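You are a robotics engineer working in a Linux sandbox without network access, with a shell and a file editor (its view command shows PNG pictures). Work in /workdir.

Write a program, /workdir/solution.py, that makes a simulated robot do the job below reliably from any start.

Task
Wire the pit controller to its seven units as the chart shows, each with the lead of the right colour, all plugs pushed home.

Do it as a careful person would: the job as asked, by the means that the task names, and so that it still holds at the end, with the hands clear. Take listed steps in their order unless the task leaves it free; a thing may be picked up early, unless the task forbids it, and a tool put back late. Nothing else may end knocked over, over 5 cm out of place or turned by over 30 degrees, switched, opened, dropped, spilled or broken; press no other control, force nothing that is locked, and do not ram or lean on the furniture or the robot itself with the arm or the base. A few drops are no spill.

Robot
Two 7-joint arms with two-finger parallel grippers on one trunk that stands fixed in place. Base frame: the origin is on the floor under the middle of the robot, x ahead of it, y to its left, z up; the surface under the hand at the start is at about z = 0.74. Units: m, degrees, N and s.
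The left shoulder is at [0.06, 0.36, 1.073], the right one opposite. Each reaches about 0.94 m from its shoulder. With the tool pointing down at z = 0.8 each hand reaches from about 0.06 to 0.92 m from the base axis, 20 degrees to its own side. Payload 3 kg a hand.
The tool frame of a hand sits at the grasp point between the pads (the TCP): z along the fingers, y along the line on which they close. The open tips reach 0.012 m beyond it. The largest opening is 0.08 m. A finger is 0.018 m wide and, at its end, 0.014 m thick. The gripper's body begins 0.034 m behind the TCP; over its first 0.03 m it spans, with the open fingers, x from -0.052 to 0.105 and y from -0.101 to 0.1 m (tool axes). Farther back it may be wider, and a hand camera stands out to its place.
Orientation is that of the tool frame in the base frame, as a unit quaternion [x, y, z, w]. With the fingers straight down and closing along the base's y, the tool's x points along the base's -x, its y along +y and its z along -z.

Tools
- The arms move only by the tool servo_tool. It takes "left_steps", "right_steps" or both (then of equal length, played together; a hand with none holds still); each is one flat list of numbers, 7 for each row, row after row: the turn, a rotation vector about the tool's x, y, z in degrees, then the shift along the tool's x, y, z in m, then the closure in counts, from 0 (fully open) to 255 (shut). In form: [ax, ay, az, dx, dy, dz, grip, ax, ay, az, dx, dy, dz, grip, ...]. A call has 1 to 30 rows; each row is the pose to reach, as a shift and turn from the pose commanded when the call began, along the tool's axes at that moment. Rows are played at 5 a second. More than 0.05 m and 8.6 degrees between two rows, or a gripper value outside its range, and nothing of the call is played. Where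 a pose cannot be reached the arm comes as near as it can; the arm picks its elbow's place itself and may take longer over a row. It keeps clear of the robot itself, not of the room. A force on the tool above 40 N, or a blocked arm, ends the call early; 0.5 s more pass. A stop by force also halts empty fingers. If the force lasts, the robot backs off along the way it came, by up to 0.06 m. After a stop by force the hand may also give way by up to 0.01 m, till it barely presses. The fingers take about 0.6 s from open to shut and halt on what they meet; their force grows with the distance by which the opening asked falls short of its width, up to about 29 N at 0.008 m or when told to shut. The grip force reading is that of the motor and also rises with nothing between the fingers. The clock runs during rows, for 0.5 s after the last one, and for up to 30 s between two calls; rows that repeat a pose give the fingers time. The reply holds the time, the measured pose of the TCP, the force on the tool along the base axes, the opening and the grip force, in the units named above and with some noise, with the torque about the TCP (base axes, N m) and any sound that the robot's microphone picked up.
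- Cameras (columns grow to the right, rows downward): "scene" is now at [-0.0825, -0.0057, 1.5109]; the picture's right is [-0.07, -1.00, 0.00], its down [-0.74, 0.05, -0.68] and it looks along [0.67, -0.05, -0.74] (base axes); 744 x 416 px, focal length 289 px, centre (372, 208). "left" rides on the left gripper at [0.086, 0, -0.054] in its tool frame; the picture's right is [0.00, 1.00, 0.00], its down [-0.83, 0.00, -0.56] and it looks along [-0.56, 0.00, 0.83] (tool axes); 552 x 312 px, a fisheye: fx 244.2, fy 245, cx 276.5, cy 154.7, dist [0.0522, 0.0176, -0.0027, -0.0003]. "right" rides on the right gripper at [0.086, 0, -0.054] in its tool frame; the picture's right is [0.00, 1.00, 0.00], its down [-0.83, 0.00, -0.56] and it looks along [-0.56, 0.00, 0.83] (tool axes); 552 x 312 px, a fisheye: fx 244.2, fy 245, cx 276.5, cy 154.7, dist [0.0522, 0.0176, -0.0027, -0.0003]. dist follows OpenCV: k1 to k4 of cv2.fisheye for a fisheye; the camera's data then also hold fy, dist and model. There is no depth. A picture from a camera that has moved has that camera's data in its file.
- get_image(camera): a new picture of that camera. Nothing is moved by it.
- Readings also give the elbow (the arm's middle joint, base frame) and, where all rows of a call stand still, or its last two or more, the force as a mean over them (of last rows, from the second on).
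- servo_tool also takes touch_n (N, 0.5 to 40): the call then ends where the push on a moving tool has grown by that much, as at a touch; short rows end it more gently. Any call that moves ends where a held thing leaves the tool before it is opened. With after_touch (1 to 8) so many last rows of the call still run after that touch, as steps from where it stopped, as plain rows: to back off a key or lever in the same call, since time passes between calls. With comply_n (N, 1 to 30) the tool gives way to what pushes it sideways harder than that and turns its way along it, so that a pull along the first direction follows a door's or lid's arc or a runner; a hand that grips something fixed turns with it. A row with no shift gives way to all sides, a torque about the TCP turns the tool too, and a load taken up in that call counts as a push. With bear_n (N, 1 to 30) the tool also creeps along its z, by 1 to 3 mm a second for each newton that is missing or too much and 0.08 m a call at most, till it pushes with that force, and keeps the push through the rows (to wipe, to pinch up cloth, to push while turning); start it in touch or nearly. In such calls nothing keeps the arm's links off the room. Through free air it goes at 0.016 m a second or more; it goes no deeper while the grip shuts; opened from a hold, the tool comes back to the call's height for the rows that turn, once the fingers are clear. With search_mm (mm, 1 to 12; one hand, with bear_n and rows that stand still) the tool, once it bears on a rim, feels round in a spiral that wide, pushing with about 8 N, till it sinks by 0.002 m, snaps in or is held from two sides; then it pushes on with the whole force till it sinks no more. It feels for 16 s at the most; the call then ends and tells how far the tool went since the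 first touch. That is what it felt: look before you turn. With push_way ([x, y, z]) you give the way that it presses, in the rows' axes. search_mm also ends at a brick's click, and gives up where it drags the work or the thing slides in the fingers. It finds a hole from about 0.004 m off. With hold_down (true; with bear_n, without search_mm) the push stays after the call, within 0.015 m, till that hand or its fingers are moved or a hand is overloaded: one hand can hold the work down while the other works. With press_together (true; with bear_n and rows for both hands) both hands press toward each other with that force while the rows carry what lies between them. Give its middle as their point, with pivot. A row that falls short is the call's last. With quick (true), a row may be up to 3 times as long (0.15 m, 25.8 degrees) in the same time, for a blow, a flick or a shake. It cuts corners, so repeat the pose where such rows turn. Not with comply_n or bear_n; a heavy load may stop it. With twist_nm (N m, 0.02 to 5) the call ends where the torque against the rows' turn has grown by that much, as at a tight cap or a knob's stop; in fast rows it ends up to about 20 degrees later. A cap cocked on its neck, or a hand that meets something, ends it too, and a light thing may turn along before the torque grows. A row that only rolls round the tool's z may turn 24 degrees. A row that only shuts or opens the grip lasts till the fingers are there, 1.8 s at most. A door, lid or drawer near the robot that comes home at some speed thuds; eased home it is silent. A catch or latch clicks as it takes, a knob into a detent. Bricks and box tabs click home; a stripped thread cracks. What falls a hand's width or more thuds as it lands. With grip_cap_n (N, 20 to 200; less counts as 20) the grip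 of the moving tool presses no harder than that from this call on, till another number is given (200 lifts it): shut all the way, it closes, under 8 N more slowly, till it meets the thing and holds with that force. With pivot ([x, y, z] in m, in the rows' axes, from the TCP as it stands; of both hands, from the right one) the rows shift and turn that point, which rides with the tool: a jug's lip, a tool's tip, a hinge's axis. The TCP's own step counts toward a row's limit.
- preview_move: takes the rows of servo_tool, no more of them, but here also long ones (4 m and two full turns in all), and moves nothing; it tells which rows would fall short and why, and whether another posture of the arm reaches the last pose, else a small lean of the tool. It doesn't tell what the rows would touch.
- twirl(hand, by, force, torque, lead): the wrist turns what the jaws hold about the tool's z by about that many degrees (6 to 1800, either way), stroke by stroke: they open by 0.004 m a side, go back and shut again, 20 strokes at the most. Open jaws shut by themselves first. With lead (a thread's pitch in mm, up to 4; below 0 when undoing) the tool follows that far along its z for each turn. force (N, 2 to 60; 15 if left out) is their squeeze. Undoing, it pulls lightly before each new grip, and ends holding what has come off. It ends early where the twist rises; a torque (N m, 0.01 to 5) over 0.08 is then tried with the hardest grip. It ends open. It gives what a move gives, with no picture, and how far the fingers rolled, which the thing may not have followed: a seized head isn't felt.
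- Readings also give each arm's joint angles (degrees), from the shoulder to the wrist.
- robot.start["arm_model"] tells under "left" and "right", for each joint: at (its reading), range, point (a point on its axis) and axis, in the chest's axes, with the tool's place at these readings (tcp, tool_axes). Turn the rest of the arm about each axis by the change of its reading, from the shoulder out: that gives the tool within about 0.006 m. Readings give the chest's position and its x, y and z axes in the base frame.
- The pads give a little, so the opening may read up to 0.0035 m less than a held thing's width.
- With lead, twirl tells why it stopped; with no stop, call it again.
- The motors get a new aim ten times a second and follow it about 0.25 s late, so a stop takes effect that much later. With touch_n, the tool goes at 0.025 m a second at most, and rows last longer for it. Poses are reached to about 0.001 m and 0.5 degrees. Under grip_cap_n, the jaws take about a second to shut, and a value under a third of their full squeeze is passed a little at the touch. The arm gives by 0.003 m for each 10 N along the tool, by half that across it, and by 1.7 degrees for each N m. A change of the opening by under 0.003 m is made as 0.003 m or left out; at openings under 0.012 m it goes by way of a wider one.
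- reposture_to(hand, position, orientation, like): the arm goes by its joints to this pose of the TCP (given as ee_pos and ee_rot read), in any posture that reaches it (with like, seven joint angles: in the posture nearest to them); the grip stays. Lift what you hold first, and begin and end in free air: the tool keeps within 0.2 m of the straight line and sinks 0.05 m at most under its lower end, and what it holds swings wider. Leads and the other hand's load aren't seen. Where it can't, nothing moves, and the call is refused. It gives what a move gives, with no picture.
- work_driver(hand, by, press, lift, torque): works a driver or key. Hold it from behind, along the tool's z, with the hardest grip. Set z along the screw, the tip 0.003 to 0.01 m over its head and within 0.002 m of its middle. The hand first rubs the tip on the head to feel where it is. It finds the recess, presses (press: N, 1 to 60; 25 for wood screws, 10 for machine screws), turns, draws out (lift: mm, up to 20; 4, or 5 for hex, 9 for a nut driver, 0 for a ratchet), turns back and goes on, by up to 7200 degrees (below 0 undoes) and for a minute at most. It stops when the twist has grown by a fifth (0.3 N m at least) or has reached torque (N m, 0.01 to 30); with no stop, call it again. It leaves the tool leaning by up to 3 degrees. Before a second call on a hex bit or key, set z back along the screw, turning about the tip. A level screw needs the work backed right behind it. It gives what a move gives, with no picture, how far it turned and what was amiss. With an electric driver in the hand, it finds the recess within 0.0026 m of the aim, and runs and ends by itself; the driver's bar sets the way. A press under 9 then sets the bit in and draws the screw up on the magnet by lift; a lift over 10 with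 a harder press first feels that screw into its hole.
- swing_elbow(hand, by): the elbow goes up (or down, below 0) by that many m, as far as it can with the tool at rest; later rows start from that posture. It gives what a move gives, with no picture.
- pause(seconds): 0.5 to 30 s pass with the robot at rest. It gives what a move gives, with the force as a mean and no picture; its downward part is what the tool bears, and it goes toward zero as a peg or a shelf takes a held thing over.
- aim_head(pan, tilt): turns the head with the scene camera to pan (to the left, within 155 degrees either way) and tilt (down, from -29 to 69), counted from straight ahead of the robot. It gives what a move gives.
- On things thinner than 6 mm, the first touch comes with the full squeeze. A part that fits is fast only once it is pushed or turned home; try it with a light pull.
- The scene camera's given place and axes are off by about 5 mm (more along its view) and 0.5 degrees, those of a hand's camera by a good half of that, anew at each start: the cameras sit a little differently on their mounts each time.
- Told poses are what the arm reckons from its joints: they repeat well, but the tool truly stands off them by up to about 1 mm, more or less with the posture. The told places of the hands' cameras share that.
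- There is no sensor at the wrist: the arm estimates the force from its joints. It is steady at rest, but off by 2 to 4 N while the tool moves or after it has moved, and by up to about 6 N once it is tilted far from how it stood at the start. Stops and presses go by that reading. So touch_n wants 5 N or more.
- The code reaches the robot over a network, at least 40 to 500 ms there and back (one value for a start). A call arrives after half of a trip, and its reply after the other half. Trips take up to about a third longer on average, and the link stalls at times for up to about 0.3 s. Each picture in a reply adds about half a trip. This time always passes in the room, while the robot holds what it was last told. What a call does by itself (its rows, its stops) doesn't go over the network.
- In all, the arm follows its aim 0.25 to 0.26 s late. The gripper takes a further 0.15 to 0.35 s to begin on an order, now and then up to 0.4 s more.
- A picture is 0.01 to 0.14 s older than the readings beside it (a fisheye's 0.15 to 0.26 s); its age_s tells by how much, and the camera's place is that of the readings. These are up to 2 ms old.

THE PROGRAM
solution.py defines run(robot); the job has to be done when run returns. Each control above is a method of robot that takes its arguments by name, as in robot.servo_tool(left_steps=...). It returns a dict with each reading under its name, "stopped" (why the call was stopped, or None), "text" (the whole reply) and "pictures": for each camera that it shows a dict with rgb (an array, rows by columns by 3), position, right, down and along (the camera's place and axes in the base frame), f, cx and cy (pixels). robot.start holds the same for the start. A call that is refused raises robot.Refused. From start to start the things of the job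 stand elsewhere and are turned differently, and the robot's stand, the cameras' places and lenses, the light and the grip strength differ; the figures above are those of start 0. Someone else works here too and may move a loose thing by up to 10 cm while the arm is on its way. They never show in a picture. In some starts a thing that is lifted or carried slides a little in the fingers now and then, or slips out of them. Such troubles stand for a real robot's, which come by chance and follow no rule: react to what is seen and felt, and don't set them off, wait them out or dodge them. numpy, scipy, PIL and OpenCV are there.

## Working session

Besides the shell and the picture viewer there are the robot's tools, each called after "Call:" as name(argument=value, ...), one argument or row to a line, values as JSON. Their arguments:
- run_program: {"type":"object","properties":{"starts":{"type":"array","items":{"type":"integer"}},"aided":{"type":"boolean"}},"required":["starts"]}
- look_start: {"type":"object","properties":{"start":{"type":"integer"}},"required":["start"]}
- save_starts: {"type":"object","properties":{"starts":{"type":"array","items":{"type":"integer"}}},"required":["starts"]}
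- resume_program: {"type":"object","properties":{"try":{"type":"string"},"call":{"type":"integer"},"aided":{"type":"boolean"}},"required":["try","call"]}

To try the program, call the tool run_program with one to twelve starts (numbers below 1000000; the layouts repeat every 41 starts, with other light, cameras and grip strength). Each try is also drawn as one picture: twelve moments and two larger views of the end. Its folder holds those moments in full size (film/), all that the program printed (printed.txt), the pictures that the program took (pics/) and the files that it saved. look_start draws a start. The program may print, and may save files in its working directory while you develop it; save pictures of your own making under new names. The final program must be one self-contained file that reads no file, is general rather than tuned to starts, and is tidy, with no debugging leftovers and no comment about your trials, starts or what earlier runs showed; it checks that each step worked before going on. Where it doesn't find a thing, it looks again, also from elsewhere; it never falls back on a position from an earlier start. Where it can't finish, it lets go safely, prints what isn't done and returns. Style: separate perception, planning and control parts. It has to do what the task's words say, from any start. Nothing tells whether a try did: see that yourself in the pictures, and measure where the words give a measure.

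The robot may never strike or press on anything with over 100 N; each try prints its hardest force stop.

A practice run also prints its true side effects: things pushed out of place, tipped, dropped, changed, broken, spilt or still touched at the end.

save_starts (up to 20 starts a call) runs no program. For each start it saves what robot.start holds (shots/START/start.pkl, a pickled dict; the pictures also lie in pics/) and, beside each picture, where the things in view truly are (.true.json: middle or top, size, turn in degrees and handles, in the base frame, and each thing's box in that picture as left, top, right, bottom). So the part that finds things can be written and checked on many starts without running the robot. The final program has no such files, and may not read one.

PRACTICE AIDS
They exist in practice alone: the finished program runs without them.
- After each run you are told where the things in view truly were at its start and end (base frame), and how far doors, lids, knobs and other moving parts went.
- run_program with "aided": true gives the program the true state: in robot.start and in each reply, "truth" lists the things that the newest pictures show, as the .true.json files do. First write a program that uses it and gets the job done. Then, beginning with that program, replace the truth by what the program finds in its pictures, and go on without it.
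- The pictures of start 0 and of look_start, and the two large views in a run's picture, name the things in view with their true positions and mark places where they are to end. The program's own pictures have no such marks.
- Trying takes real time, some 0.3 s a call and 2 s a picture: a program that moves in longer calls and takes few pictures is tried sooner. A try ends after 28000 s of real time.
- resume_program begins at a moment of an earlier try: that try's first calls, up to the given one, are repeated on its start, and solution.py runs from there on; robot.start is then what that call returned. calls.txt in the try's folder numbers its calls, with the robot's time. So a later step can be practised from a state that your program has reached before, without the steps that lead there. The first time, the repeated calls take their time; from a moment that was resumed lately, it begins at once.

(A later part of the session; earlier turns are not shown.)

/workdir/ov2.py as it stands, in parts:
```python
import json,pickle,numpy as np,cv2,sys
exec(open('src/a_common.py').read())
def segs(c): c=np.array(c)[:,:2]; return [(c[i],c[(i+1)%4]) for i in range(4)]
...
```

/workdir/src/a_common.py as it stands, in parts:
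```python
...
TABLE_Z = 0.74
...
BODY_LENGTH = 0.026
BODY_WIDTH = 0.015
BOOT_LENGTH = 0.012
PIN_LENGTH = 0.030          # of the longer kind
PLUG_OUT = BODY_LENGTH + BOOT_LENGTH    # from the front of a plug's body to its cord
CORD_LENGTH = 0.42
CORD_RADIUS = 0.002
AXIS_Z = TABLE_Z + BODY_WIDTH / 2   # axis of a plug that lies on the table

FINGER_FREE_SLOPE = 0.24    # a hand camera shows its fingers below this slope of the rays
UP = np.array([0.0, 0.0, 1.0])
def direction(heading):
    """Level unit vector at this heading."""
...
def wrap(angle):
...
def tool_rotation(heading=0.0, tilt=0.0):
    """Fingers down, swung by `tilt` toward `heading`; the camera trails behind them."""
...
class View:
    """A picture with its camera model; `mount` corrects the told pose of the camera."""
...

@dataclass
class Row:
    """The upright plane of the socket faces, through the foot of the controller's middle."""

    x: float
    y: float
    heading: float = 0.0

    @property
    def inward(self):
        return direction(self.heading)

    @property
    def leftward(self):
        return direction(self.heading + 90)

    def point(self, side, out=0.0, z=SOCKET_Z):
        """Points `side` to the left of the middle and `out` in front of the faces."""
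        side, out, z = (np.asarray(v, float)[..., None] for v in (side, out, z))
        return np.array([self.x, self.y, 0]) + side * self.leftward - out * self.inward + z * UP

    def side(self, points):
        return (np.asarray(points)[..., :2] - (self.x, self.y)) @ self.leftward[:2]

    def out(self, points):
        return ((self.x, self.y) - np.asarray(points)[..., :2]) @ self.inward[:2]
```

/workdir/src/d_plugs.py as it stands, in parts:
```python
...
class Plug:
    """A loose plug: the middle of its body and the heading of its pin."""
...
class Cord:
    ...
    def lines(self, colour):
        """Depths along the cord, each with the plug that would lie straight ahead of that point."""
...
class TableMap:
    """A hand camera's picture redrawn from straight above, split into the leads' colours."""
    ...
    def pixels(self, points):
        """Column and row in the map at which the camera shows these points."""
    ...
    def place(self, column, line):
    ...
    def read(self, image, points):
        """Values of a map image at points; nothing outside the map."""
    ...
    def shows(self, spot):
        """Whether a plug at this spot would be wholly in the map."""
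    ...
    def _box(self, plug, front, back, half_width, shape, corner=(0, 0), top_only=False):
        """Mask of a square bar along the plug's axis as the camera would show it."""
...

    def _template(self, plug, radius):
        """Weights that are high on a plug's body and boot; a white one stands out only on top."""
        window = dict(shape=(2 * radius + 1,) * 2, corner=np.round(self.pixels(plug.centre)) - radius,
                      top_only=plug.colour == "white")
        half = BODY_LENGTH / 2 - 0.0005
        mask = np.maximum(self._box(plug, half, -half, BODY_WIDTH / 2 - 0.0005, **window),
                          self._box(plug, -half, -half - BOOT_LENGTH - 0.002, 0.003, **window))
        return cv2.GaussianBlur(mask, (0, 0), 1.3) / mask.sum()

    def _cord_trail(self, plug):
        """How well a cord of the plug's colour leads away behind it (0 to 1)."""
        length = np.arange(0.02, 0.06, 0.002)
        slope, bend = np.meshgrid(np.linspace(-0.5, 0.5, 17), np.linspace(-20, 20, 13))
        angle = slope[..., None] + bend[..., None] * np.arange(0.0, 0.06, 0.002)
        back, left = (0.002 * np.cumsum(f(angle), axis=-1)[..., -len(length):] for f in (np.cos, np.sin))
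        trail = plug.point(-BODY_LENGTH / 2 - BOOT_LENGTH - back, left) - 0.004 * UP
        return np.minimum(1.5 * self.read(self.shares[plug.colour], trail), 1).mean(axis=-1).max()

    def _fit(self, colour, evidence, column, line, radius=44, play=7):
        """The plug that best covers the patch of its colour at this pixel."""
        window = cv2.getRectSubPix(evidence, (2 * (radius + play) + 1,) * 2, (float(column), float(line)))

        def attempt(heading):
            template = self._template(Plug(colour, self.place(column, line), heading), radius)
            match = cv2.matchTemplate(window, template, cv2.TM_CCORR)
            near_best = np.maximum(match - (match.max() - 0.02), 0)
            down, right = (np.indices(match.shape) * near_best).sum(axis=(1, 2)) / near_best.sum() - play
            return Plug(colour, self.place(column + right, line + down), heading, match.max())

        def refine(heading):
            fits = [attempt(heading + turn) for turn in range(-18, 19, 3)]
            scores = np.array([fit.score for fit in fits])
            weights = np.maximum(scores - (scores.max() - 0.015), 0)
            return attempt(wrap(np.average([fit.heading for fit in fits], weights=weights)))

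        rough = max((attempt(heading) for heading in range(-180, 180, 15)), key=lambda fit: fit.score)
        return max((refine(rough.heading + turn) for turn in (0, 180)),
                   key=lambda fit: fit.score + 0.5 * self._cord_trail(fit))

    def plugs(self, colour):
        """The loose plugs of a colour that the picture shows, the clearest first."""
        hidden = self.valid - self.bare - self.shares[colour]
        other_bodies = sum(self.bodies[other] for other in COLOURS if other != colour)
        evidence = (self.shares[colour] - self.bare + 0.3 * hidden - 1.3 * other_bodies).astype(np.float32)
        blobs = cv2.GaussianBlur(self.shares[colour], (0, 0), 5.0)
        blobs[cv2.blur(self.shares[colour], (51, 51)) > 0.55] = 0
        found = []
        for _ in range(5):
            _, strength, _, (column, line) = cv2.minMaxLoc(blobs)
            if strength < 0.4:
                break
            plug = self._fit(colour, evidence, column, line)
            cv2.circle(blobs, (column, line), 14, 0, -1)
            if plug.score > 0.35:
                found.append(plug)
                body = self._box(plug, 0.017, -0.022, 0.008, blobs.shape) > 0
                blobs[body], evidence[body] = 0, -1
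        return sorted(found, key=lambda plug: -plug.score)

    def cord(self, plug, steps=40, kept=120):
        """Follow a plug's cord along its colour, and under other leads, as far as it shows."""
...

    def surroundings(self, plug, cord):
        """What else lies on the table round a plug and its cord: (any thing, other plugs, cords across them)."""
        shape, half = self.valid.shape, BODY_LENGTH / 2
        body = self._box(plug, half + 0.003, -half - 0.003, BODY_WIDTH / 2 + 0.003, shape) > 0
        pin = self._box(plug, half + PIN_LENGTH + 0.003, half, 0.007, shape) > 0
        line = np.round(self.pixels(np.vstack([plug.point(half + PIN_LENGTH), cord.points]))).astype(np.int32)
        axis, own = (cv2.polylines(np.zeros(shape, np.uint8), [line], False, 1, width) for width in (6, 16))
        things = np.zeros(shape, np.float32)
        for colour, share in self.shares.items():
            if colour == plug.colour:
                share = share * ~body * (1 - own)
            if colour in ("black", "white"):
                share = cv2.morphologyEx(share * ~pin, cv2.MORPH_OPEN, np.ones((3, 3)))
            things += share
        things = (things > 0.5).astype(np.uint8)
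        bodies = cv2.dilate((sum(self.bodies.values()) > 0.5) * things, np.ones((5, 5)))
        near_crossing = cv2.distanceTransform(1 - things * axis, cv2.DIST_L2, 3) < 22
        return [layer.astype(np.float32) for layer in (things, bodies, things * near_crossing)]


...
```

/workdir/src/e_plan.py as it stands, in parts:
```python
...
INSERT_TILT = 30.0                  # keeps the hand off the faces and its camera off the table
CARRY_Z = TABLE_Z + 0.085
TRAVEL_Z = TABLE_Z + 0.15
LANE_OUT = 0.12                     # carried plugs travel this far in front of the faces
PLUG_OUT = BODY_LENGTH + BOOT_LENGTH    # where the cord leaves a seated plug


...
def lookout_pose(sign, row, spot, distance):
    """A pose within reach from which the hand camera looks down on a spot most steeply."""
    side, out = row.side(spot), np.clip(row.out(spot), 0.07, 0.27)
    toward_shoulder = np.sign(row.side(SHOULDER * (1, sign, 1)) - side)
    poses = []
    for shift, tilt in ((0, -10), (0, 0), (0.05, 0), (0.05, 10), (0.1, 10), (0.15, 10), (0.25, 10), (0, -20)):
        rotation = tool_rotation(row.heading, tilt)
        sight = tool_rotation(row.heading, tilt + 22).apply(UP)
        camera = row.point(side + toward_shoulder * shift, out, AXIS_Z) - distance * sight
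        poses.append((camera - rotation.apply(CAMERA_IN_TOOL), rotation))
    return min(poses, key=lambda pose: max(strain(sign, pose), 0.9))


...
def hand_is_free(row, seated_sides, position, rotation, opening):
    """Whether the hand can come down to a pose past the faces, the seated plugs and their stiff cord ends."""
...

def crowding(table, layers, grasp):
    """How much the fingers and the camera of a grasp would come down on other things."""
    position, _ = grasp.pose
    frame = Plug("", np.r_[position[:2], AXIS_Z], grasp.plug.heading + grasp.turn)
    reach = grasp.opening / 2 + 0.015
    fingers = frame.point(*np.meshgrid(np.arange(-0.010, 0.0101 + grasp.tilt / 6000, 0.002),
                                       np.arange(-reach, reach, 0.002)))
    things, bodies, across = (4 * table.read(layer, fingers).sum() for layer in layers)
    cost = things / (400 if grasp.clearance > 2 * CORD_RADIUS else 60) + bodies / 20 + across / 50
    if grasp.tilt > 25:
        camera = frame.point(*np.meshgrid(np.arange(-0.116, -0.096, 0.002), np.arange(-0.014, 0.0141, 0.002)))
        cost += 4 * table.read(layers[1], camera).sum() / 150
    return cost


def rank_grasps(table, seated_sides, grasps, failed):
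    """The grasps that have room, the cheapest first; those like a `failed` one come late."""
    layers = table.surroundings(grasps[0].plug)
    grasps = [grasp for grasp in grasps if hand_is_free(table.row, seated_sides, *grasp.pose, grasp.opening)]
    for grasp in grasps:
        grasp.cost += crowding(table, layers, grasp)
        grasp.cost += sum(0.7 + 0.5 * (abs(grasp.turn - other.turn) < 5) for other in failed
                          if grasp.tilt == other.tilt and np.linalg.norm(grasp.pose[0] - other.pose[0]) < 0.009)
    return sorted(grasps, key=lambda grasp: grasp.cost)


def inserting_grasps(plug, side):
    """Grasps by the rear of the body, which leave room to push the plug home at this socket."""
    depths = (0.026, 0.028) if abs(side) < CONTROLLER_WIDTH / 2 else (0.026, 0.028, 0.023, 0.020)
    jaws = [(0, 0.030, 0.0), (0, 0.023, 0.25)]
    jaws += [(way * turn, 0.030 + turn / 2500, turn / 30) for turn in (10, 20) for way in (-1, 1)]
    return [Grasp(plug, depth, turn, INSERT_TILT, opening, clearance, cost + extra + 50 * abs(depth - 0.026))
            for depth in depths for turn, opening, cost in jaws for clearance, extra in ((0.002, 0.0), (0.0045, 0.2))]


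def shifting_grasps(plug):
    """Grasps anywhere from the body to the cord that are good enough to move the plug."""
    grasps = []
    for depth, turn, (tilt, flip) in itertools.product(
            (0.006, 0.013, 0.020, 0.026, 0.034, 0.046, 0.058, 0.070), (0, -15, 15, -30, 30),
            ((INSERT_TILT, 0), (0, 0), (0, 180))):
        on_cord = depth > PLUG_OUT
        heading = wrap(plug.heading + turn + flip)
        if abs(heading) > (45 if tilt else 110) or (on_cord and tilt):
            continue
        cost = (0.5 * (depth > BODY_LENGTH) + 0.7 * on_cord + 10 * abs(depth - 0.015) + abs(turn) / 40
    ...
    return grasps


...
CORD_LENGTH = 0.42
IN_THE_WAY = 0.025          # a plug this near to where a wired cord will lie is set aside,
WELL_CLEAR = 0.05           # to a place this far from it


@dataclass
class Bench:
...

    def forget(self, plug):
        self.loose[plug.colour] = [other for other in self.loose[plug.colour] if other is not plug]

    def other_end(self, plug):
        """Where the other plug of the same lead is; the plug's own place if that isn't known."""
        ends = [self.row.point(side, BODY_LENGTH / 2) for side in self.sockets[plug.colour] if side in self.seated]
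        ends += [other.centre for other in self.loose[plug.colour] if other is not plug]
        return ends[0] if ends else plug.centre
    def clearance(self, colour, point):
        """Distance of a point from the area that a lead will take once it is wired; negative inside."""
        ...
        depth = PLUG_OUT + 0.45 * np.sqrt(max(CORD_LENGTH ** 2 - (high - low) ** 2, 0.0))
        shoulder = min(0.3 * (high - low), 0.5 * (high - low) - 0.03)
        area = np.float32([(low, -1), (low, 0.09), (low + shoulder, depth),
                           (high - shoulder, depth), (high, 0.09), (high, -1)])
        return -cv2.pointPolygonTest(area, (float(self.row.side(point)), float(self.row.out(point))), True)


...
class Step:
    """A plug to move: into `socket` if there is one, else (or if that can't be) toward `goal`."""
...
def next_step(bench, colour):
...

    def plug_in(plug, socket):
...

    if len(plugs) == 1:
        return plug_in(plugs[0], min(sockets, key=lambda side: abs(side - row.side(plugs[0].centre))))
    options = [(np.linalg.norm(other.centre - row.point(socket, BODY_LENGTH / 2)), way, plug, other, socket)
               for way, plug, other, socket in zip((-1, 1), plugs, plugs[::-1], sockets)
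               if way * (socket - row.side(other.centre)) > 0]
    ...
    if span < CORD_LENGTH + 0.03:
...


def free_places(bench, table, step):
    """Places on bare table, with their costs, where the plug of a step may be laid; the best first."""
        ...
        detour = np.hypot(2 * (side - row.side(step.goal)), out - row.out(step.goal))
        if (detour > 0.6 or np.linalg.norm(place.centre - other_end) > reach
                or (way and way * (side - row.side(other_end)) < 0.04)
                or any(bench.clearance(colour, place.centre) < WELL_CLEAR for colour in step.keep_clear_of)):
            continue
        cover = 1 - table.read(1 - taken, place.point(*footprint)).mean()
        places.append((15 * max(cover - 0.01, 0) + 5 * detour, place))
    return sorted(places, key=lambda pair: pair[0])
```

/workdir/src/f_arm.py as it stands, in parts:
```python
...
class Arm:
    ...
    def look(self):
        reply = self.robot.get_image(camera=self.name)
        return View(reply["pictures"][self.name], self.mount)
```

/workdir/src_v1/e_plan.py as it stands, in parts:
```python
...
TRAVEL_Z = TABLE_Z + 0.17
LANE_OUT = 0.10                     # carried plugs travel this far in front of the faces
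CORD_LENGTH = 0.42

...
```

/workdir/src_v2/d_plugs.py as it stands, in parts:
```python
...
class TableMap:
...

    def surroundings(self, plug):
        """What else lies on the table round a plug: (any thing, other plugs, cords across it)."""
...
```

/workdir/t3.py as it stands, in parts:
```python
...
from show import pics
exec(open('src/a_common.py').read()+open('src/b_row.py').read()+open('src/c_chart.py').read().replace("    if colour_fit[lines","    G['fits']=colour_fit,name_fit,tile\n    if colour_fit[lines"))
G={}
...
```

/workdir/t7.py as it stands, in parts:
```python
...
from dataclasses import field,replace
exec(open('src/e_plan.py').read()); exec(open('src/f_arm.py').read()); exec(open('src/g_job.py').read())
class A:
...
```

View /workdir/v/m0.png

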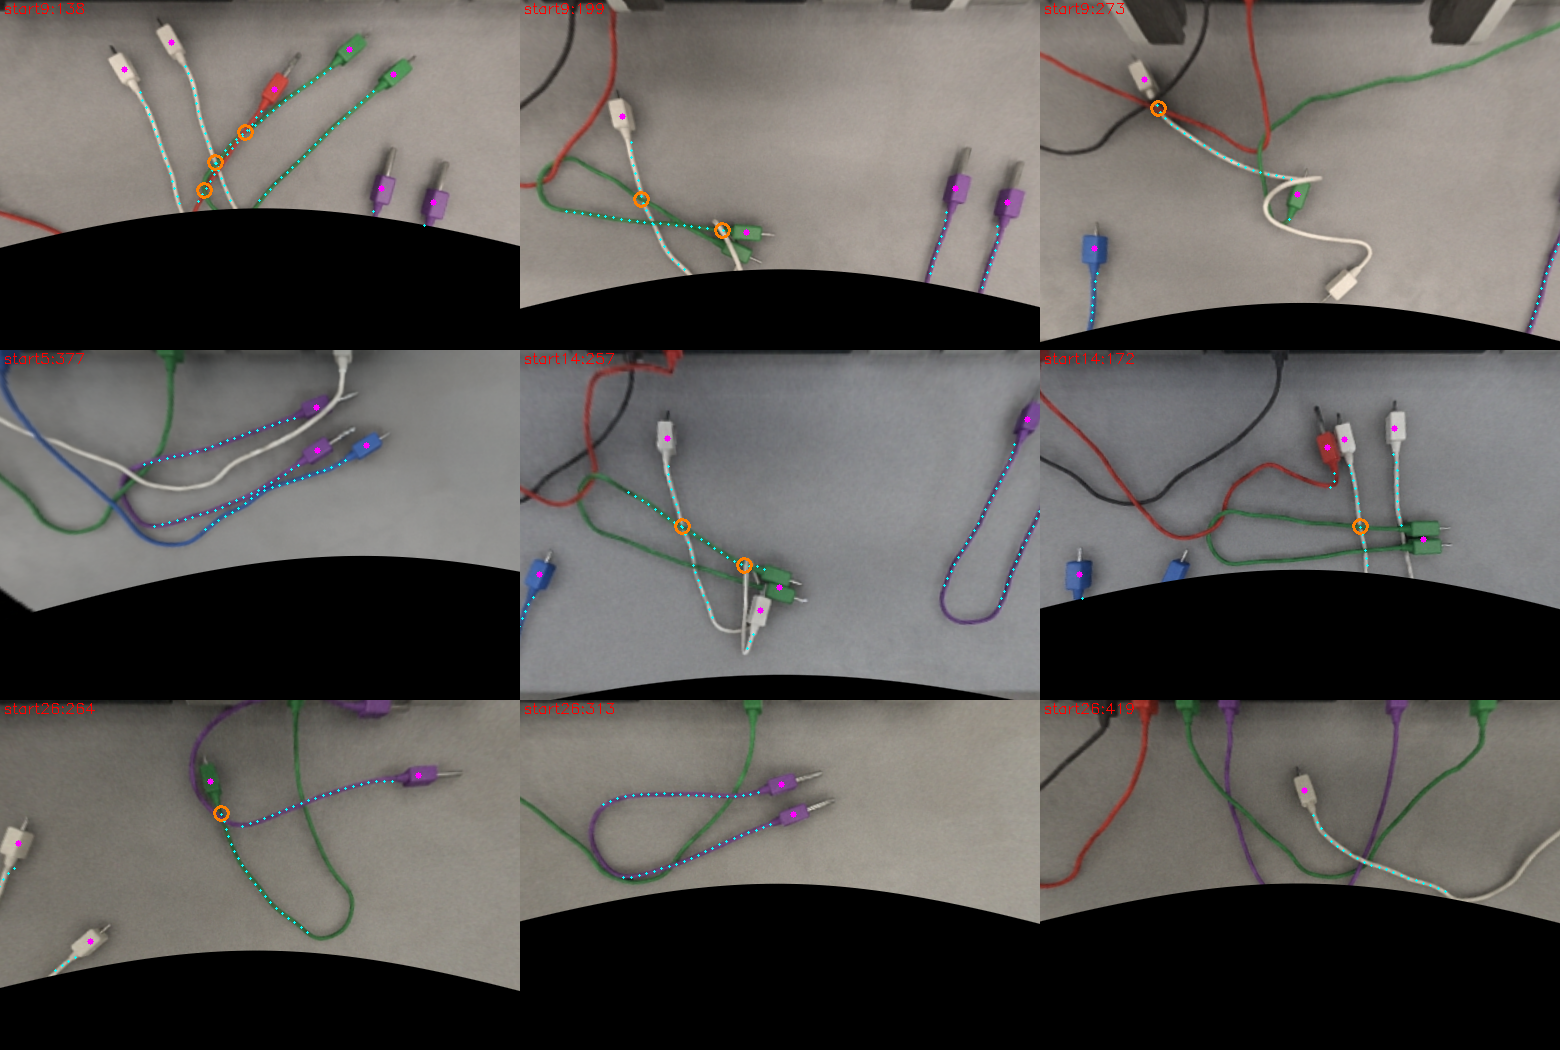

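```bash
cd /workdir && cat > ed.py <<'E'
def sub(path,old,new,cnt=1):
    s=open(path).read(); assert s.count(old)>=1,(path,old[:70]); open(path,'w').write(s.replace(old,new,cnt))
def between(path,a,b,new):
    s=open(path).read(); i=s.index(a); j=s.index(b,i+1) if b else len(s); open(path,'w').write(s[:i]+new+s[j:])
A,B,C,D,E,F,G=['src/'+n for n in ('a_common.py','b_row.py','c_chart.py','d_plugs.py','e_plan.py','f_arm.py','g_job.py')]
E
python3 - <<'EOF'
from ed import *
between(D,'    def _fit(','    def plugs(','''    def _fit(self, colour, evidence, column, line, radius=44, play=10):
        """The plug that best covers the patch of its colour at this pixel and has a cord behind it."""
        window = cv2.getRectSubPix(evidence, (2 * (radius + play) + 1,) * 2, (float(column), float(line)))

        def attempt(heading):
            template = self._template(Plug(colour, self.place(column, line), heading), radius)
            match = cv2.matchTemplate(window, template, cv2.TM_CCORR)
            places = np.indices(match.shape)
            at_peak = np.linalg.norm(places.T - np.unravel_index(match.argmax(), match.shape), axis=-1).T < 5
            near_best = np.maximum(match - (match.max() - 0.02), 0) * at_peak
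            down, right = (places * near_best).sum(axis=(1, 2)) / near_best.sum() - play
            return Plug(colour, self.place(column + right, line + down), heading, match.max())

        def refine(heading):
            fits = [attempt(heading + turn) for turn in range(-18, 19, 3)]
            scores = np.array([fit.score for fit in fits])
            weights = np.maximum(scores - (scores.max() - 0.015), 0)
            return attempt(wrap(np.average([fit.heading for fit in fits], weights=weights)))

        def merit(fit):
            return fit.score + 0.5 * self._cord_trail(fit)

        rough = [attempt(heading) for heading in range(-180, 180, 15)]
        snug, corded = (max(rough, key=key).heading for key in (lambda fit: fit.score, merit))
        return max(map(refine, {snug, wrap(snug + 180), corded}), key=merit)

''')
# ---------------- planning
sub(E,'''LANE_OUT = 0.12                     # carried plugs travel this far in front of the faces
PLUG_OUT = BODY_LENGTH + BOOT_LENGTH    # where the cord leaves a seated plug
''','''LANE_OUT = 0.10                     # carried plugs travel this far in front of the faces
''')
sub(E,'tilt + 22','tilt + 27')
between(E,'@dataclass\nclass Grasp:','def crowding(','''@dataclass
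class Grasp:
    """A way to take a plug: `depth` behind its body's front, the tool turned by `turn` against it.

    For a pinch on the cord, `line` is where the plug would lie if the cord ran straight on.
    """

    line: Plug
    depth: float
    turn: float
    tilt: float
    opening: float
    clearance: float        # of the fingertips over the table
    cost: float = 0.0

    @property
    def rise(self):
        """Height of the TCP over the plug's axis."""
        tilt = np.radians(self.tilt)
        return TABLE_Z + self.clearance + 0.0125 * np.cos(tilt) + 0.009 * np.sin(tilt) - AXIS_Z

    @property
    def reversed(self):
        return abs(self.turn) > 90

    @property
    def slack(self):
        """Length of cord between the fingers and the plug."""
        return max(self.depth - PLUG_OUT, 0.0)

    @property
    def pose(self):
        return self.carrying(self.line)[0], tool_rotation(self.line.heading + self.turn, self.tilt)

    def carrying(self, place):
        """The pose that brings the held plug, squared up by the fingers, to a place."""
        return (place.point(BODY_LENGTH / 2 - self.depth) + self.rise * UP,
                tool_rotation(place.heading + 180 * self.reversed, self.tilt))

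    def held_at(self, position, rotation):
        """Where the held plug is, as seen from above, at this pose of the hand."""
        across = rotation.apply((0, 1, 0))
        heading = wrap(np.degrees(np.arctan2(-across[0], across[1])) + 180 * self.reversed)
        centre = position + (self.depth - BODY_LENGTH / 2) * direction(heading)
        return Plug(self.line.colour, np.r_[centre[:2], AXIS_Z], heading, 0.7)

    def route(self, row, place, other_end):
        """Poses that draw the plug back and take it over the other leads till it is before or above a place.

        The way is as high as its length makes worthwhile and the cord to `other_end` allows. A plug
        that dangles from the fingers is brought a little too far, so that lowering it draws it straight.
        """
        (start, rotation), (end, end_rotation) = self.pose, self.carrying(place)
        height = max(CARRY_Z, TABLE_Z + 0.9 * self.slack)
        back = (0.02 + 0.4 * self.slack) * (abs(wrap(self.line.heading - row.heading)) < 70)
        drawn = start - back * direction(self.line.heading) + (0.012 + 0.4 * self.slack) * UP
        end = end + 0.3 * self.slack * direction(place.heading)
        first, last = (row.point(row.side(point), max(row.out(point), 0.07), height) for point in (drawn, end))
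        turn = (end_rotation * rotation.inv()).as_rotvec()
        poses = [(drawn, rotation), (first, rotation)]
        for part in (0.2, 0.5, 0.8):
            point = first + part * (last - first)
            allowed = TABLE_Z + np.sqrt(max((0.32 - self.slack) ** 2 - np.sum((point - other_end)[:2] ** 2), 0.0))
            lift = np.clip(min(allowed - height, np.linalg.norm(last - first) - 0.08), 0.0, 0.12)
            upright = Rotation.from_euler("Y", self.tilt * lift / 0.16, degrees=True)
            poses.append((row.point(row.side(point), max(row.out(point), LANE_OUT), height + lift),
                          Rotation.from_rotvec(turn * min(2 * part, 1)) * rotation * upright))
        return poses + [(last, end_rotation)]


''')
sub(E,'grasp.plug.heading + grasp.turn','grasp.line.heading + grasp.turn')
between(E,'def rank_grasps(','def inserting_grasps(','''def rank_grasps(table, plug, seated_sides, grasps, failed):
    """The grasps that have room, the cheapest first; those like a `failed` one come late."""
    layers = table.surroundings(plug)
    grasps = [grasp for grasp in grasps if hand_is_free(table.row, seated_sides, *grasp.pose, grasp.opening)]
    for grasp in grasps:
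        grasp.cost += crowding(table, layers, grasp)
        grasp.cost += sum(0.8 + 0.5 * (abs(grasp.turn - other.turn) < 5) + 0.5 * other.cost for other in failed
                          if np.linalg.norm((grasp.pose[0] - other.pose[0])[:2]) < 0.012)
    return sorted(grasps, key=lambda grasp: grasp.cost)


''')
between(E,'def shifting_grasps(','# ====','''def shifting_grasps(plug, cord):
    """Grasps that are good enough to move the plug: on its body, its boot or its cord.

    Where another lead lies across the cord, a pinch behind the crossing draws the plug out from under it.
    """
    holds = [(depth, plug) for depth in (0.006, 0.013, 0.020, 0.026, 0.034)] + list(cord.lines(plug.colour))
    grasps = []
    for (depth, line), turn, (tilt, flip) in itertools.product(
            holds, (0, -15, 15, -30, 30, -45, 45), ((INSERT_TILT, 0), (0, 0), (0, 180))):
        on_cord = depth > PLUG_OUT
        heading = wrap(line.heading + turn + flip)
        if abs(heading) > (45 if tilt else 110) or (on_cord and tilt):
            continue
        cost = (0.5 * (depth > BODY_LENGTH) + 0.5 * on_cord + 7 * abs(depth - 0.015) + abs(turn) / 40
                + abs(heading) / 200 + 0.3 * (flip > 0) + 0.2 * (tilt > 0) + 1.5 * (depth < cord.covered_at < 0.09))
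        opening = (0.026 if on_cord else 0.028) + abs(turn) / 2500
        grasps.append(Grasp(line, depth, turn + flip, tilt, opening, 0.001 if on_cord else 0.0045, cost))
    return grasps


''')
sub(E,'''CORD_LENGTH = 0.42
IN_THE_WAY = 0.025          # a plug this near to where a wired cord will lie is set aside,
WELL_CLEAR = 0.05           # to a place this far from it
''','''IN_THE_WAY = 0.025          # a plug this near to where a wired cord will lie is set aside,
WELL_CLEAR = 0.05           # to a place this far from it
EASY_SPAN = 0.32            # a lead that is spread wider pulls its loose plug askew
''')
sub(E,'''        shoulder = min(0.3 * (high - low), 0.5 * (high - low) - 0.03)
        area = np.float32([(low, -1), (low, 0.09), (low + shoulder, depth),
                           (high - shoulder, depth), (high, 0.09), (high, -1)])''','''        middle = (low + high) / 2
        area = np.float32([(low, -1), (low, 0.075), (middle - 0.035, depth),
                           (middle + 0.035, depth), (high, 0.075), (high, -1)])''')
between(E,'    options = [(np.linalg.norm(other.centre','def free_places(','''    def spread(way):
        """How wide the lead is drawn if its left (1) or right (-1) plug goes in first."""
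        socket, other = sockets[way > 0], plugs[way < 0]
        room = way * (socket - row.side(other.centre))
        return np.linalg.norm(other.centre - row.point(socket, BODY_LENGTH / 2)) + (room < 0.04) + (room < 0)

    way = min((-1, 1), key=spread)
    plug, other = plugs[way > 0], plugs[way < 0]
    if spread(way) < EASY_SPAN:
        return plug_in(plug, sockets[way > 0])
    ahead, behind = row.side(plug.centre), row.side(other.centre)
    if way * (ahead - behind) > 0.17:
        moved, side = other, ahead - way * 0.06
    else:
        moved, side = plug, behind + way * np.clip(way * (sockets[way < 0] - behind) + 0.1, 0.15, 0.28)
    return Step(moved, row.point(side, np.clip(row.out(moved.centre), 0.13, 0.21), AXIS_Z))


''')
sub(E,'''        if (detour > 0.6 or np.linalg.norm(place.centre - other_end) > reach
                or (way and way * (side - row.side(other_end)) < 0.04)
                or any(bench.clearance(colour, place.centre) < WELL_CLEAR for colour in step.keep_clear_of)):
            continue
        cover = 1 - table.read(1 - taken, place.point(*footprint)).mean()
        places.append((15 * max(cover - 0.01, 0) + 5 * detour, place))''','''        apart = abs(side - row.side(other_end))
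        if (detour > 0.6 or np.linalg.norm(place.centre - other_end) > reach
                or (way and way * (side - row.side(other_end)) < 0.04)):
            continue
        cover = 1 - table.read(1 - taken, place.point(*footprint)).mean()
        intrusion = max([WELL_CLEAR - bench.clearance(colour, place.centre) for colour in step.keep_clear_of] + [0])
        buckling = max(out - row.out(other_end) - 0.07 - 0.7 * apart, 0)
        places.append((15 * max(cover - 0.01, 0) + 5 * detour + 30 * intrusion + 40 * buckling, place))''')
sub(E,'''        return plug_in(plugs[0], min(sockets, key=lambda side: abs(side - row.side(plugs[0].centre))))
    def spread''','''        return plug_in(plugs[0], min(sockets, key=lambda side: abs(side - row.side(plugs[0].centre))))

    def spread''')
sub(E,'''    def forget(self, plug):
        self.loose[plug.colour] = [other for other in self.loose[plug.colour] if other is not plug]
''','''    def forget(self, plug):
        self.loose[plug.colour] = [other for other in self.loose[plug.colour] if other is not plug]

    def moved(self, plug, place):
        self.forget(plug)
        self.loose[plug.colour].append(place)
''')
# surroundings computes its own cord
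sub(D,'''    def surroundings(self, plug, cord):''','''    def surroundings(self, plug):''')
sub(D,'''        line = np.round(self.pixels(np.vstack([plug.point(half + PIN_LENGTH), cord.points]))).astype(np.int32)
''','''        line = np.vstack([plug.point(half + PIN_LENGTH), self.cord(plug).points])
        line = np.round(self.pixels(line)).astype(np.int32)
''')
EOF
python3 t8.py 011_start14:258 011_start14:173 011_start9:199; sed -n '/^def next_step/,/^def free_places/p' src/e_plan.py
```

```text
0.008025646209716797
def next_step(bench, colour):
    """The next move of a lead. Its ends never pass each other, as that would curl the cord."""
    row, sockets = bench.row, sorted(bench.open_sockets(colour))
    plugs = sorted(bench.loose[colour], key=lambda plug: row.side(plug.centre))

    def plug_in(plug, socket):
        return Step(plug, row.point(np.mean([socket, row.side(plug.centre)]), 0.14, AXIS_Z), socket)

    if len(plugs) == 1:
        return plug_in(plugs[0], min(sockets, key=lambda side: abs(side - row.side(plugs[0].centre))))

    def spread(way):
        """How wide the lead is drawn if its left (1) or right (-1) plug goes in first."""
        socket, other = sockets[way > 0], plugs[way < 0]
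        room = way * (socket - row.side(other.centre))
        return np.linalg.norm(other.centre - row.point(socket, BODY_LENGTH / 2)) + (room < 0.04) + (room < 0)

    way = min((-1, 1), key=spread)
    plug, other = plugs[way > 0], plugs[way < 0]
    if spread(way) < EASY_SPAN:
        return plug_in(plug, sockets[way > 0])
    ahead, behind = row.side(plug.centre), row.side(other.centre)
    if way * (ahead - behind) > 0.17:
        moved, side = other, ahead - way * 0.06
    else:
        moved, side = plug, behind + way * np.clip(way * (sockets[way < 0] - behind) + 0.1, 0.15, 0.28)
    return Step(moved, row.point(side, np.clip(row.out(moved.centre), 0.13, 0.21), AXIS_Z))


def free_places(bench, table, step):
```

View /workdir/v/m0.png

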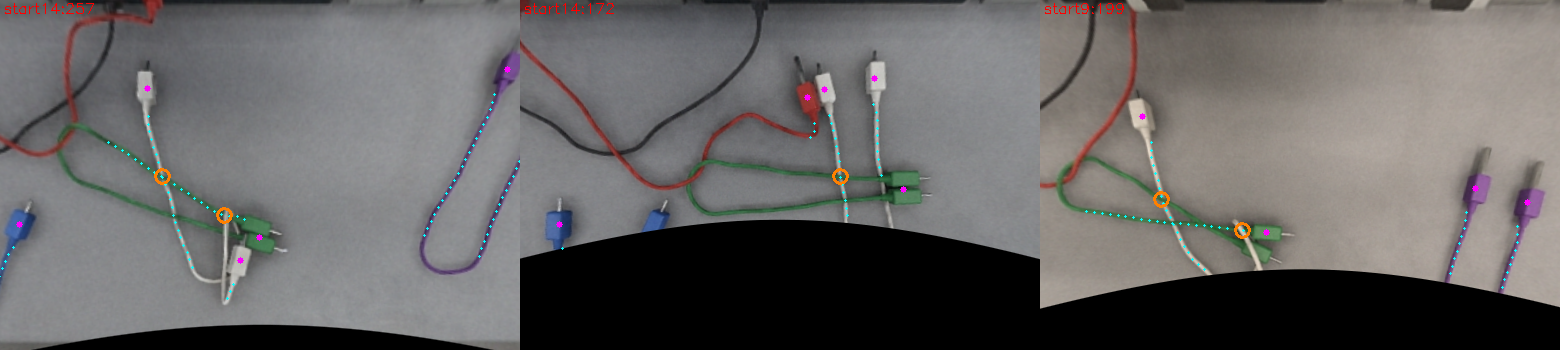

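```bash
cd /workdir && cat > t9.py <<'E'
import pickle,sys,glob,time
for f in sorted(glob.glob('src/[a-d]_*.py')): exec(open(f).read())
d='011_start14'; log=pickle.load(open(f'runs/{d}/log.pkl','rb')); rw,m=pickle.load(open(f'runs/{d}/cal.pkl','rb')); row=Row(*rw)
(c,p),=log[172][2]['pictures'].items()
T=TableMap(View(p,m[c]),row)
o=T._cord_trail
def tr(f):
    r=o(f); print(f'{f.heading:.0f} {row.side(f.centre):.3f} {row.out(f.centre):.3f} {f.score:.2f} {r:.2f}',end=' | '); return r
T._cord_trail=tr
print(T.plugs('green'))
x,y=T.pixels(T.plugs('green')[0].centre).astype(int) if 0 else (0,0)
cv2.imwrite('v/m0.png',np.hstack([T.shares[k][100:260,380:720] for k in ('green','white','black')])*255)
E
python3 t9.py; sed -n 1,45p src/c_chart.py
```

```text
-180 -0.068 0.190 0.76 0.00 | -165 -0.068 0.190 0.77 0.00 | -150 -0.068 0.190 0.81 0.00 | -135 -0.069 0.190 0.89 0.26 | -120 -0.069 0.189 0.90 1.00 | -105 -0.067 0.183 0.86 1.00 | -90 -0.067 0.179 0.85 1.00 | -75 -0.068 0.191 0.87 1.00 | -60 -0.068 0.185 0.86 1.00 | -45 -0.068 0.183 0.84 0.36 | -30 -0.069 0.184 0.80 0.03 | -15 -0.068 0.184 0.78 0.00 | 0 -0.067 0.184 0.76 0.00 | 15 -0.066 0.184 0.76 0.00 | 30 -0.066 0.184 0.81 0.00 | 45 -0.064 0.184 0.89 0.00 | 60 -0.062 0.183 0.86 0.00 | 75 -0.064 0.192 0.74 0.00 | 90 -0.061 0.193 0.72 0.00 | 105 -0.063 0.182 0.72 0.00 | 120 -0.062 0.189 0.79 0.00 | 135 -0.064 0.191 0.85 0.00 | 150 -0.066 0.191 0.82 0.00 | 165 -0.067 0.191 0.77 0.00 | -126 -0.069 0.190 0.91 0.48 | 50 -0.064 0.184 0.90 0.00 | -180 -0.048 0.189 -0.35 0.00 | -165 -0.048 0.191 -0.34 0.00 | -150 -0.050 0.197 -0.25 0.21 | -135 -0.049 0.196 -0.21 0.61 | -120 -0.049 0.199 -0.23 1.00 | -105 -0.051 0.201 -0.13 1.00 | -90 -0.049 0.198 -0.07 1.00 | -75 -0.048 0.196 -0.21 1.00 | -60 -0.048 0.199 -0.35 0.28 | -45 -0.049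 0.198 -0.42 0.16 | -30 -0.049 0.206 -0.38 0.00 | -15 -0.050 0.206 -0.34 0.00 | 0 -0.051 0.205 -0.33 0.00 | 15 -0.051 0.204 -0.33 0.00 | 30 -0.051 0.203 -0.35 0.00 | 45 -0.050 0.200 -0.29 0.00 | 60 -0.049 0.199 -0.22 0.00 | 75 -0.048 0.198 -0.15 0.00 | 90 -0.048 0.199 -0.22 0.00 | 105 -0.048 0.199 -0.28 0.11 | 120 -0.048 0.199 -0.34 0.04 | 135 -0.059 0.192 -0.33 0.00 | 150 -0.059 0.193 -0.39 0.00 | 165 -0.048 0.190 -0.43 0.00 | 75 -0.048 0.198 -0.15 0.00 | -92 -0.049 0.199 -0.07 1.00 | -180 -0.075 0.177 -0.51 0.00 | -165 -0.075 0.176 -0.51 0.00 | -150 -0.076 0.176 -0.50 0.00 | -135 -0.076 0.175 -0.48 0.01 | -120 -0.071 0.175 -0.45 0.21 | -105 -0.070 0.175 -0.37 0.64 | -90 -0.068 0.176 -0.31 1.00 | -75 -0.070 0.177 -0.45 1.00 | -60 -0.069 0.183 -0.36 1.00 | -45 -0.070 0.182 -0.32 0.43 | -30 -0.071 0.181 -0.37 0.16 | -15 -0.072 0.181 -0.45 0.00 | 0 -0.075 0.179 -0.51 0.00 | 15 -0.075 0.176 -0.50 0.00 | 30 -0.076 0.176 -0.50 0.00 | 45 -0.076 0.175 -0.48 0.00 | 60 -0.075 0.175 -0.45 0.00 | 75 -0.075 0.176 -0.42 0.00 | 90 -0.072 0.176 -0.40 0.00 | 105 -0.077 0.176 -0.46 0.00 | 120 -0.074 0.177 -0.50 0.00 | 135 -0.068 0.187 -0.49 0.00 | 150 -0.069 0.187 -0.52 0.00 | 165 -0.074 0.180 -0.52 0.00 | 85 -0.072 0.176 -0.39 0.00 | -90 -0.068 0.176 -0.31 1.00 | -180 -0.074 0.175 -0.50 0.00 | -165 -0.074 0.175 -0.49 0.00 | -150 -0.074 0.174 -0.48 0.00 | -135 -0.073 0.174 -0.46 0.00 | -120 -0.072 0.175 -0.44 0.21 | -105 -0.070 0.175 -0.36 0.63 | -90 -0.068 0.177 -0.31 1.00 | -75 -0.070 0.177 -0.44 1.00 | -60 -0.069 0.182 -0.36 1.00 | -45 -0.070 0.181 -0.31 0.45 | -30 -0.071 0.181 -0.36 0.16 | -15 -0.072 0.180 -0.44 0.00 | 0 -0.074 0.179 -0.50 0.00 | 15 -0.074 0.174 -0.49 0.00 | 30 -0.073 0.172 -0.48 0.00 | 45 -0.073 0.172 -0.46 0.00 | 60 -0.072 0.174 -0.44 0.00 | 75 -0.072 0.175 -0.41 0.00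 | 90 -0.071 0.176 -0.39 0.00 | 105 -0.072 0.177 -0.45 0.00 | 120 -0.072 0.178 -0.49 0.00 | 135 -0.072 0.179 -0.51 0.00 | 150 -0.073 0.180 -0.52 0.00 | 165 -0.074 0.180 -0.51 0.00 | 86 -0.071 0.176 -0.39 0.00 | -90 -0.068 0.177 -0.31 1.00 | -180 -0.043 0.186 -0.35 0.00 | -165 -0.045 0.186 -0.37 0.00 | -150 -0.040 0.186 -0.39 0.00 | -135 -0.041 0.186 -0.41 0.25 | -120 -0.040 0.186 -0.37 0.98 | -105 -0.038 0.184 -0.42 1.00 | -90 -0.037 0.177 -0.40 1.00 | -75 -0.037 0.173 -0.42 1.00 | -60 -0.039 0.186 -0.50 1.00 | -45 -0.039 0.186 -0.44 0.36 | -30 -0.039 0.185 -0.46 0.18 | -15 -0.038 0.186 -0.45 0.00 | 0 -0.039 0.186 -0.40 0.00 | 15 -0.043 0.186 -0.34 0.00 | 30 -0.042 0.185 -0.29 0.00 | 45 -0.041 0.185 -0.22 0.11 | 60 -0.037 0.186 -0.26 0.26 | 75 -0.057 0.172 -0.44 0.00 | 90 -0.056 0.175 -0.42 0.00 | 105 -0.056 0.180 -0.50 0.00 | 120 -0.057 0.186 -0.46 0.00 | 135 -0.056 0.186 -0.53 0.00 | 150 -0.038 0.186 -0.48 0.00 | 165 -0.039 0.186 -0.42 0.00 | -116 -0.040 0.186 -0.35 1.00 | -118 -0.040 0.186 -0.35 1.00 | 50 -0.040 0.186 -0.21 0.25 | [Plug(colour='green', centre=array([ 0.48523005, -0.04362054,  0.7475    ]), heading=np.float64(-125.57069750015962), score=np.float32(0.90589005))]
# =============================================================================
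# Perception: colours and the chart
# =============================================================================

TINTS = {"red": (3.0, 0.65), "yellow": (48.0, 0.74), "green": (134.0, 0.46),    # hue, saturation
         "blue": (218.0, 0.65), "purple": (276.0, 0.44)}
COLOURS = (*TINTS, "black", "white")

CHART_LINE_PITCH = 0.0332
CHART_TILE = (0.040, 0.026)         # the dark tile that bears a port's letter
CHART_BAR = (0.028, 0.180)          # the colour bar and the unit's name,
CHART_NAME = (0.190, 0.343)         # as distances from the middle of the tile


def ramp(values, zero, one):
    return np.clip((values - zero) / (one - zero), 0.0, 1.0)


def colour_shares(relative):
    """Share (0 to 1) of each lead colour in pixels given relative to a neutral ground."""
    hue, saturation, _ = cv2.split(cv2.cvtColor(relative.astype(np.float32), cv2.COLOR_RGB2HSV))
    level = grey(relative)
    tinted = ramp(np.ptp(relative, axis=-1), 0.06, 0.14)
    shares = {name: tinted * ramp(saturation / full, 0.3, 0.7) * ramp(abs(wrap(hue - centre)), 34.0, 22.0)
              for name, (centre, full) in TINTS.items()}
    neutral = 1 - tinted * ramp(saturation, 0.12, 0.25)
    shares["black"] = neutral * ramp(level, 0.72, 0.55)
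    shares["white"] = neutral * ramp(level, 1.17, 1.33)
    return shares


def locate_chart(view, row, step=0.002):
    """Side, height and distance (`out`) of the first letter tile of the chart, or None."""
    side, drop = np.meshgrid(np.arange(-0.045, 0.02, step),
                             np.arange(-0.02, len(PORTS) * CHART_LINE_PITCH - 0.012, step))
    pattern = np.ones(side.shape, np.float32)
    for line in range(len(PORTS)):
        across, down = abs(side), abs(drop - line * CHART_LINE_PITCH)
        pattern[(across < CHART_TILE[0] / 2) & (down < CHART_TILE[1] / 2)] = 0.0
        pattern[(across < 0.008) & (down < 0.008)] = 0.45
    pattern = cv2.GaussianBlur(pattern, (0, 0), 0.8)
    sides, heights = np.arange(0.4, -0.3, -step), np.arange(1.25, 0.8, -step)
    grid_side, grid_z = np.meshgrid(sides, heights)
    best, tile = 0.7, None
    for out in np.arange(-0.10, -0.26, -0.005):[ WARN:0@0.949] global loadsave.cpp:1063 imwrite_ Unsupported depth image for selected encoder is fallbacked to CV_8U.
```

```bash
cd /workdir && cat > t9.py <<'E'
"""accuracy of plug fits against truth in aided logs"""
import pickle,sys,glob,time,os
src=''.join(open(f).read() for f in sorted(glob.glob('src/[a-d]_*.py')))
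for a in sys.argv[1:]:
    o,n=a.split('=>'); assert o in src,o; src=src.replace(o,n)
exec(src)
if not os.path.exists('v/looks.pkl'):
    L=[]
    for d in ('011_start5','011_start9','011_start14','011_start26'):
        log=pickle.load(open(f'runs/{d}/log.pkl','rb')); rw,m=pickle.load(open(f'runs/{d}/cal.pkl','rb'))
        for i,(n,kw,r) in enumerate(log[:420]):
            if n=='get_image' and i>35:
                (c,p),=r['pictures'].items()
                if 0.93<p['position'][2]<1.02: L.append((d,i,rw,m[c],p,r['truth']))
    pickle.dump(L[::2]+[l for l in L if l[:2]==('011_start14',172)],open('v/looks.pkl','wb'))
E=[];miss=[];t0=time.time()
for d,i,rw,m,p,tr in pickle.load(open('v/looks.pkl','rb')):
    row=Row(*rw); T=TableMap(View(p,m),row); tr=tr['things'] if isinstance(tr,dict) else tr; cache={}
    for t in tr:
        if not t['name'].endswith('plug') or t['centre'][2]>0.753: continue
        col=t['name'].split()[0]; c=np.array(t['centre'])
        if not T.shows(c) or np.linalg.norm((c-T.view.origin)[:2])>0.14: continue
        if col not in cache: cache[col]=T.plugs(col)[:2]
        pin=t['size'][2]-0.038; best=None
        for pl in cache[col]:
            dh=(pl.heading-(t['yaw']+90)+90)%180-90; e=pl.point((pin-0.012)/2)-c
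            x=(abs(dh)/1000+np.hypot(*e[:2]),dh,e@direction(pl.heading)*1e3,e@direction(pl.heading+90)*1e3,pl.score)
            best=min(best or x,x)
        if best is None or best[0]>0.014: miss.append((d[9:],i,col,best and tuple(round(float(v),1) for v in best[1:])))
        else: E.append(best[1:])
E=np.array(E); print(len(E),'mean',E.mean(0).round(2),'sd',E.std(0).round(2),'max',abs(E).max(0).round(1),'miss',miss,f'{time.time()-t0:.0f}s')
E
python3 t9.py & python3 t9.py "self._box(plug, -half, -half - BOOT_LENGTH - 0.002, 0.003, **window))=>2*self._box(plug, -half, -half - BOOT_LENGTH - 0.008, 0.0025, **window))" ; wait
```

```text
65 mean [ 0.05 -0.26  0.41  0.72] sd [0.94 0.99 0.84 0.09] max [2.7 4.6 2.5 0.9] miss [('9', 37, 'black', (1.4, 0.4, -52.6, 0.4)), ('9', 201, 'green', (41.3, 14.2, 15.8, 0.6)), ('9', 201, 'green', (21.3, -1.7, 0.6, 0.6)), ('9', 303, 'green', (25.6, 2.5, 1.9, 0.6)), ('14', 124, 'green', (-25.3, 6.9, -9.4, 0.9)), ('14', 124, 'green', (-21.3, -4.8, 4.3, 0.9)), ('14', 158, 'green', (-31.2, 10.3, -10.0, 0.9)), ('14', 158, 'green', (-38.2, -3.1, 3.8, 0.9)), ('14', 213, 'green', (-24.4, 6.8, -8.5, 0.8)), ('14', 213, 'green', (-35.4, -4.4, 4.7, 0.8)), ('14', 295, 'green', (-27.2, 12.3, -8.3, 0.9)), ('14', 295, 'green', (-28.2, -4.1, 1.9, 0.9)), ('14', 342, 'green', (-24.9, 11.2, -6.2, 0.9)), ('14', 342, 'green', (-29.9, -5.1, 4.0, 0.9)), ('14', 172, 'green', (-29.0, 7.0, -10.9, 0.8)), ('14', 172, 'green', (-31.0, -3.3, 4.0, 0.8))] 30s
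65 mean [ 0.12 -0.83  0.43  0.76] sd [1.17 1.01 0.83 0.09] max [3.2 6.  2.3 0.9] miss [('9', 37, 'black', (1.2, -0.4, -52.6, 0.4)), ('9', 201, 'green', (42.3, 11.3, 15.7, 0.6)), ('9', 201, 'green', (22.3, -4.9, 0.8, 0.6)), ('9', 303, 'green', (58.0, 4.5, -3.6, 0.4)), ('14', 124, 'green', (-30.2, 6.3, -9.0, 1.0)), ('14', 124, 'green', (-26.2, -6.5, 3.6, 1.0)), ('14', 158, 'green', (-39.4, 10.5, -8.8, 0.9)), ('14', 158, 'green', (-46.4, -4.8, 3.0, 0.9)), ('14', 213, 'green', (-31.6, 6.6, -7.9, 0.9)), ('14', 213, 'green', (-42.6, -6.2, 3.7, 0.9)), ('14', 295, 'green', (-26.0, 10.2, -8.0, 0.9)), ('14', 295, 'green', (-27.0, -5.9, 2.5, 0.9)), ('14', 342, 'green', (-32.4, 10.0, -4.8, 1.0)), ('14', 342, 'green', (-37.4, -7.5, 3.2, 1.0)), ('14', 172, 'green', (-36.6, 6.7, -10.4, 0.9)), ('14', 172, 'green', (-38.6, -5.4, 3.1, 0.9))] 30s
```

```bash
cd /workdir && python3 - <<'EOF'
from ed import *
between(D,'    def _template(','    def _cord_trail(','''    def _templates(self, plug, radius):
        """Weights on a plug's body and boot (a white one stands out only on top), and on the gaps beside the boot."""
        window = dict(shape=(2 * radius + 1,) * 2, corner=np.round(self.pixels(plug.centre)) - radius)
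        half, top_only = BODY_LENGTH / 2 - 0.0005, plug.colour == "white"
        mask = np.maximum(self._box(plug, half, -half, BODY_WIDTH / 2 - 0.0005, top_only=top_only, **window),
                          self._box(plug, -half, -half - BOOT_LENGTH - 0.002, 0.003, top_only=top_only, **window))
        gaps = self._box(plug, -half, -half - BOOT_LENGTH, 0.009, **window) * (1 - cv2.dilate(mask, np.ones((7, 7))))
        return cv2.GaussianBlur(mask, (0, 0), 1.3) / mask.sum(), gaps / gaps.sum()

''')
sub(D,'''        window = cv2.getRectSubPix(evidence, (2 * (radius + play) + 1,) * 2, (float(column), float(line)))

        def attempt(heading):
            template = self._template(Plug(colour, self.place(column, line), heading), radius)
            match = cv2.matchTemplate(window, template, cv2.TM_CCORR)
''','''        windows = [cv2.getRectSubPix(image, (2 * (radius + play) + 1,) * 2, (float(column), float(line)))
                   for image in (evidence, -0.6 * self.bodies[colour])]

        def attempt(heading):
            templates = self._templates(Plug(colour, self.place(column, line), heading), radius)
            match = sum(cv2.matchTemplate(*pair, cv2.TM_CCORR) for pair in zip(windows, templates))
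''')
EOF
python3 t9.py & python3 t9.py -- 2>/dev/null; python3 t9.py "-0.6 * self.bodies[colour]=>-0.6 * self.shares[colour]" ; wait
```

```text
71 mean [ 0.33 -1.01  0.64  0.75] sd [1.98 1.16 1.11 0.12] max [7.5 6.  4.5 0.9] miss [('9', 37, 'black', (1.2, -0.4, -52.6, 0.4)), ('9', 303, 'green', (58.0, 3.9, -2.8, 0.4)), ('14', 124, 'green', (-15.0, -1.1, -5.3, 0.9)), ('14', 124, 'green', (-11.0, -10.2, 10.3, 0.9)), ('14', 158, 'green', (-14.3, 0.0, -4.3, 0.9)), ('14', 158, 'green', (-21.3, -8.8, 12.8, 0.9)), ('14', 295, 'green', (-10.5, -0.2, -3.5, 0.9)), ('14', 295, 'green', (-11.5, -13.0, 10.9, 0.9)), ('14', 342, 'green', (-24.1, 4.3, -4.1, 0.9)), ('14', 342, 'green', (-29.1, -11.9, 6.4, 0.9))] 39s
69 mean [ 0.4  -0.98  0.6   0.76] sd [1.76 1.16 1.1  0.1 ] max [7.5 6.  4.6 0.9] miss [('9', 37, 'black', (1.2, -0.4, -52.6, 0.4)), ('9', 201, 'green', (29.5, 2.7, 12.9, 0.5)), ('9', 201, 'green', (9.5, -9.8, -5.2, 0.5)), ('9', 303, 'green', (58.0, 3.7, -3.2, 0.4)), ('14', 124, 'green', (-19.6, 0.3, -6.5, 0.9)), ('14', 124, 'green', (-15.6, -10.0, 8.3, 0.9)), ('14', 158, 'green', (-14.7, 0.2, -4.5, 0.9)), ('14', 158, 'green', (-21.7, -8.8, 12.6, 0.9)), ('14', 295, 'green', (-13.6, 0.6, -4.4, 0.9)), ('14', 295, 'green', (-14.6, -12.9, 9.3, 0.9)), ('14', 342, 'green', (-27.8, 5.3, -4.4, 0.9)), ('14', 342, 'green', (-32.8, -11.5, 5.0, 0.9))] 39s
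```

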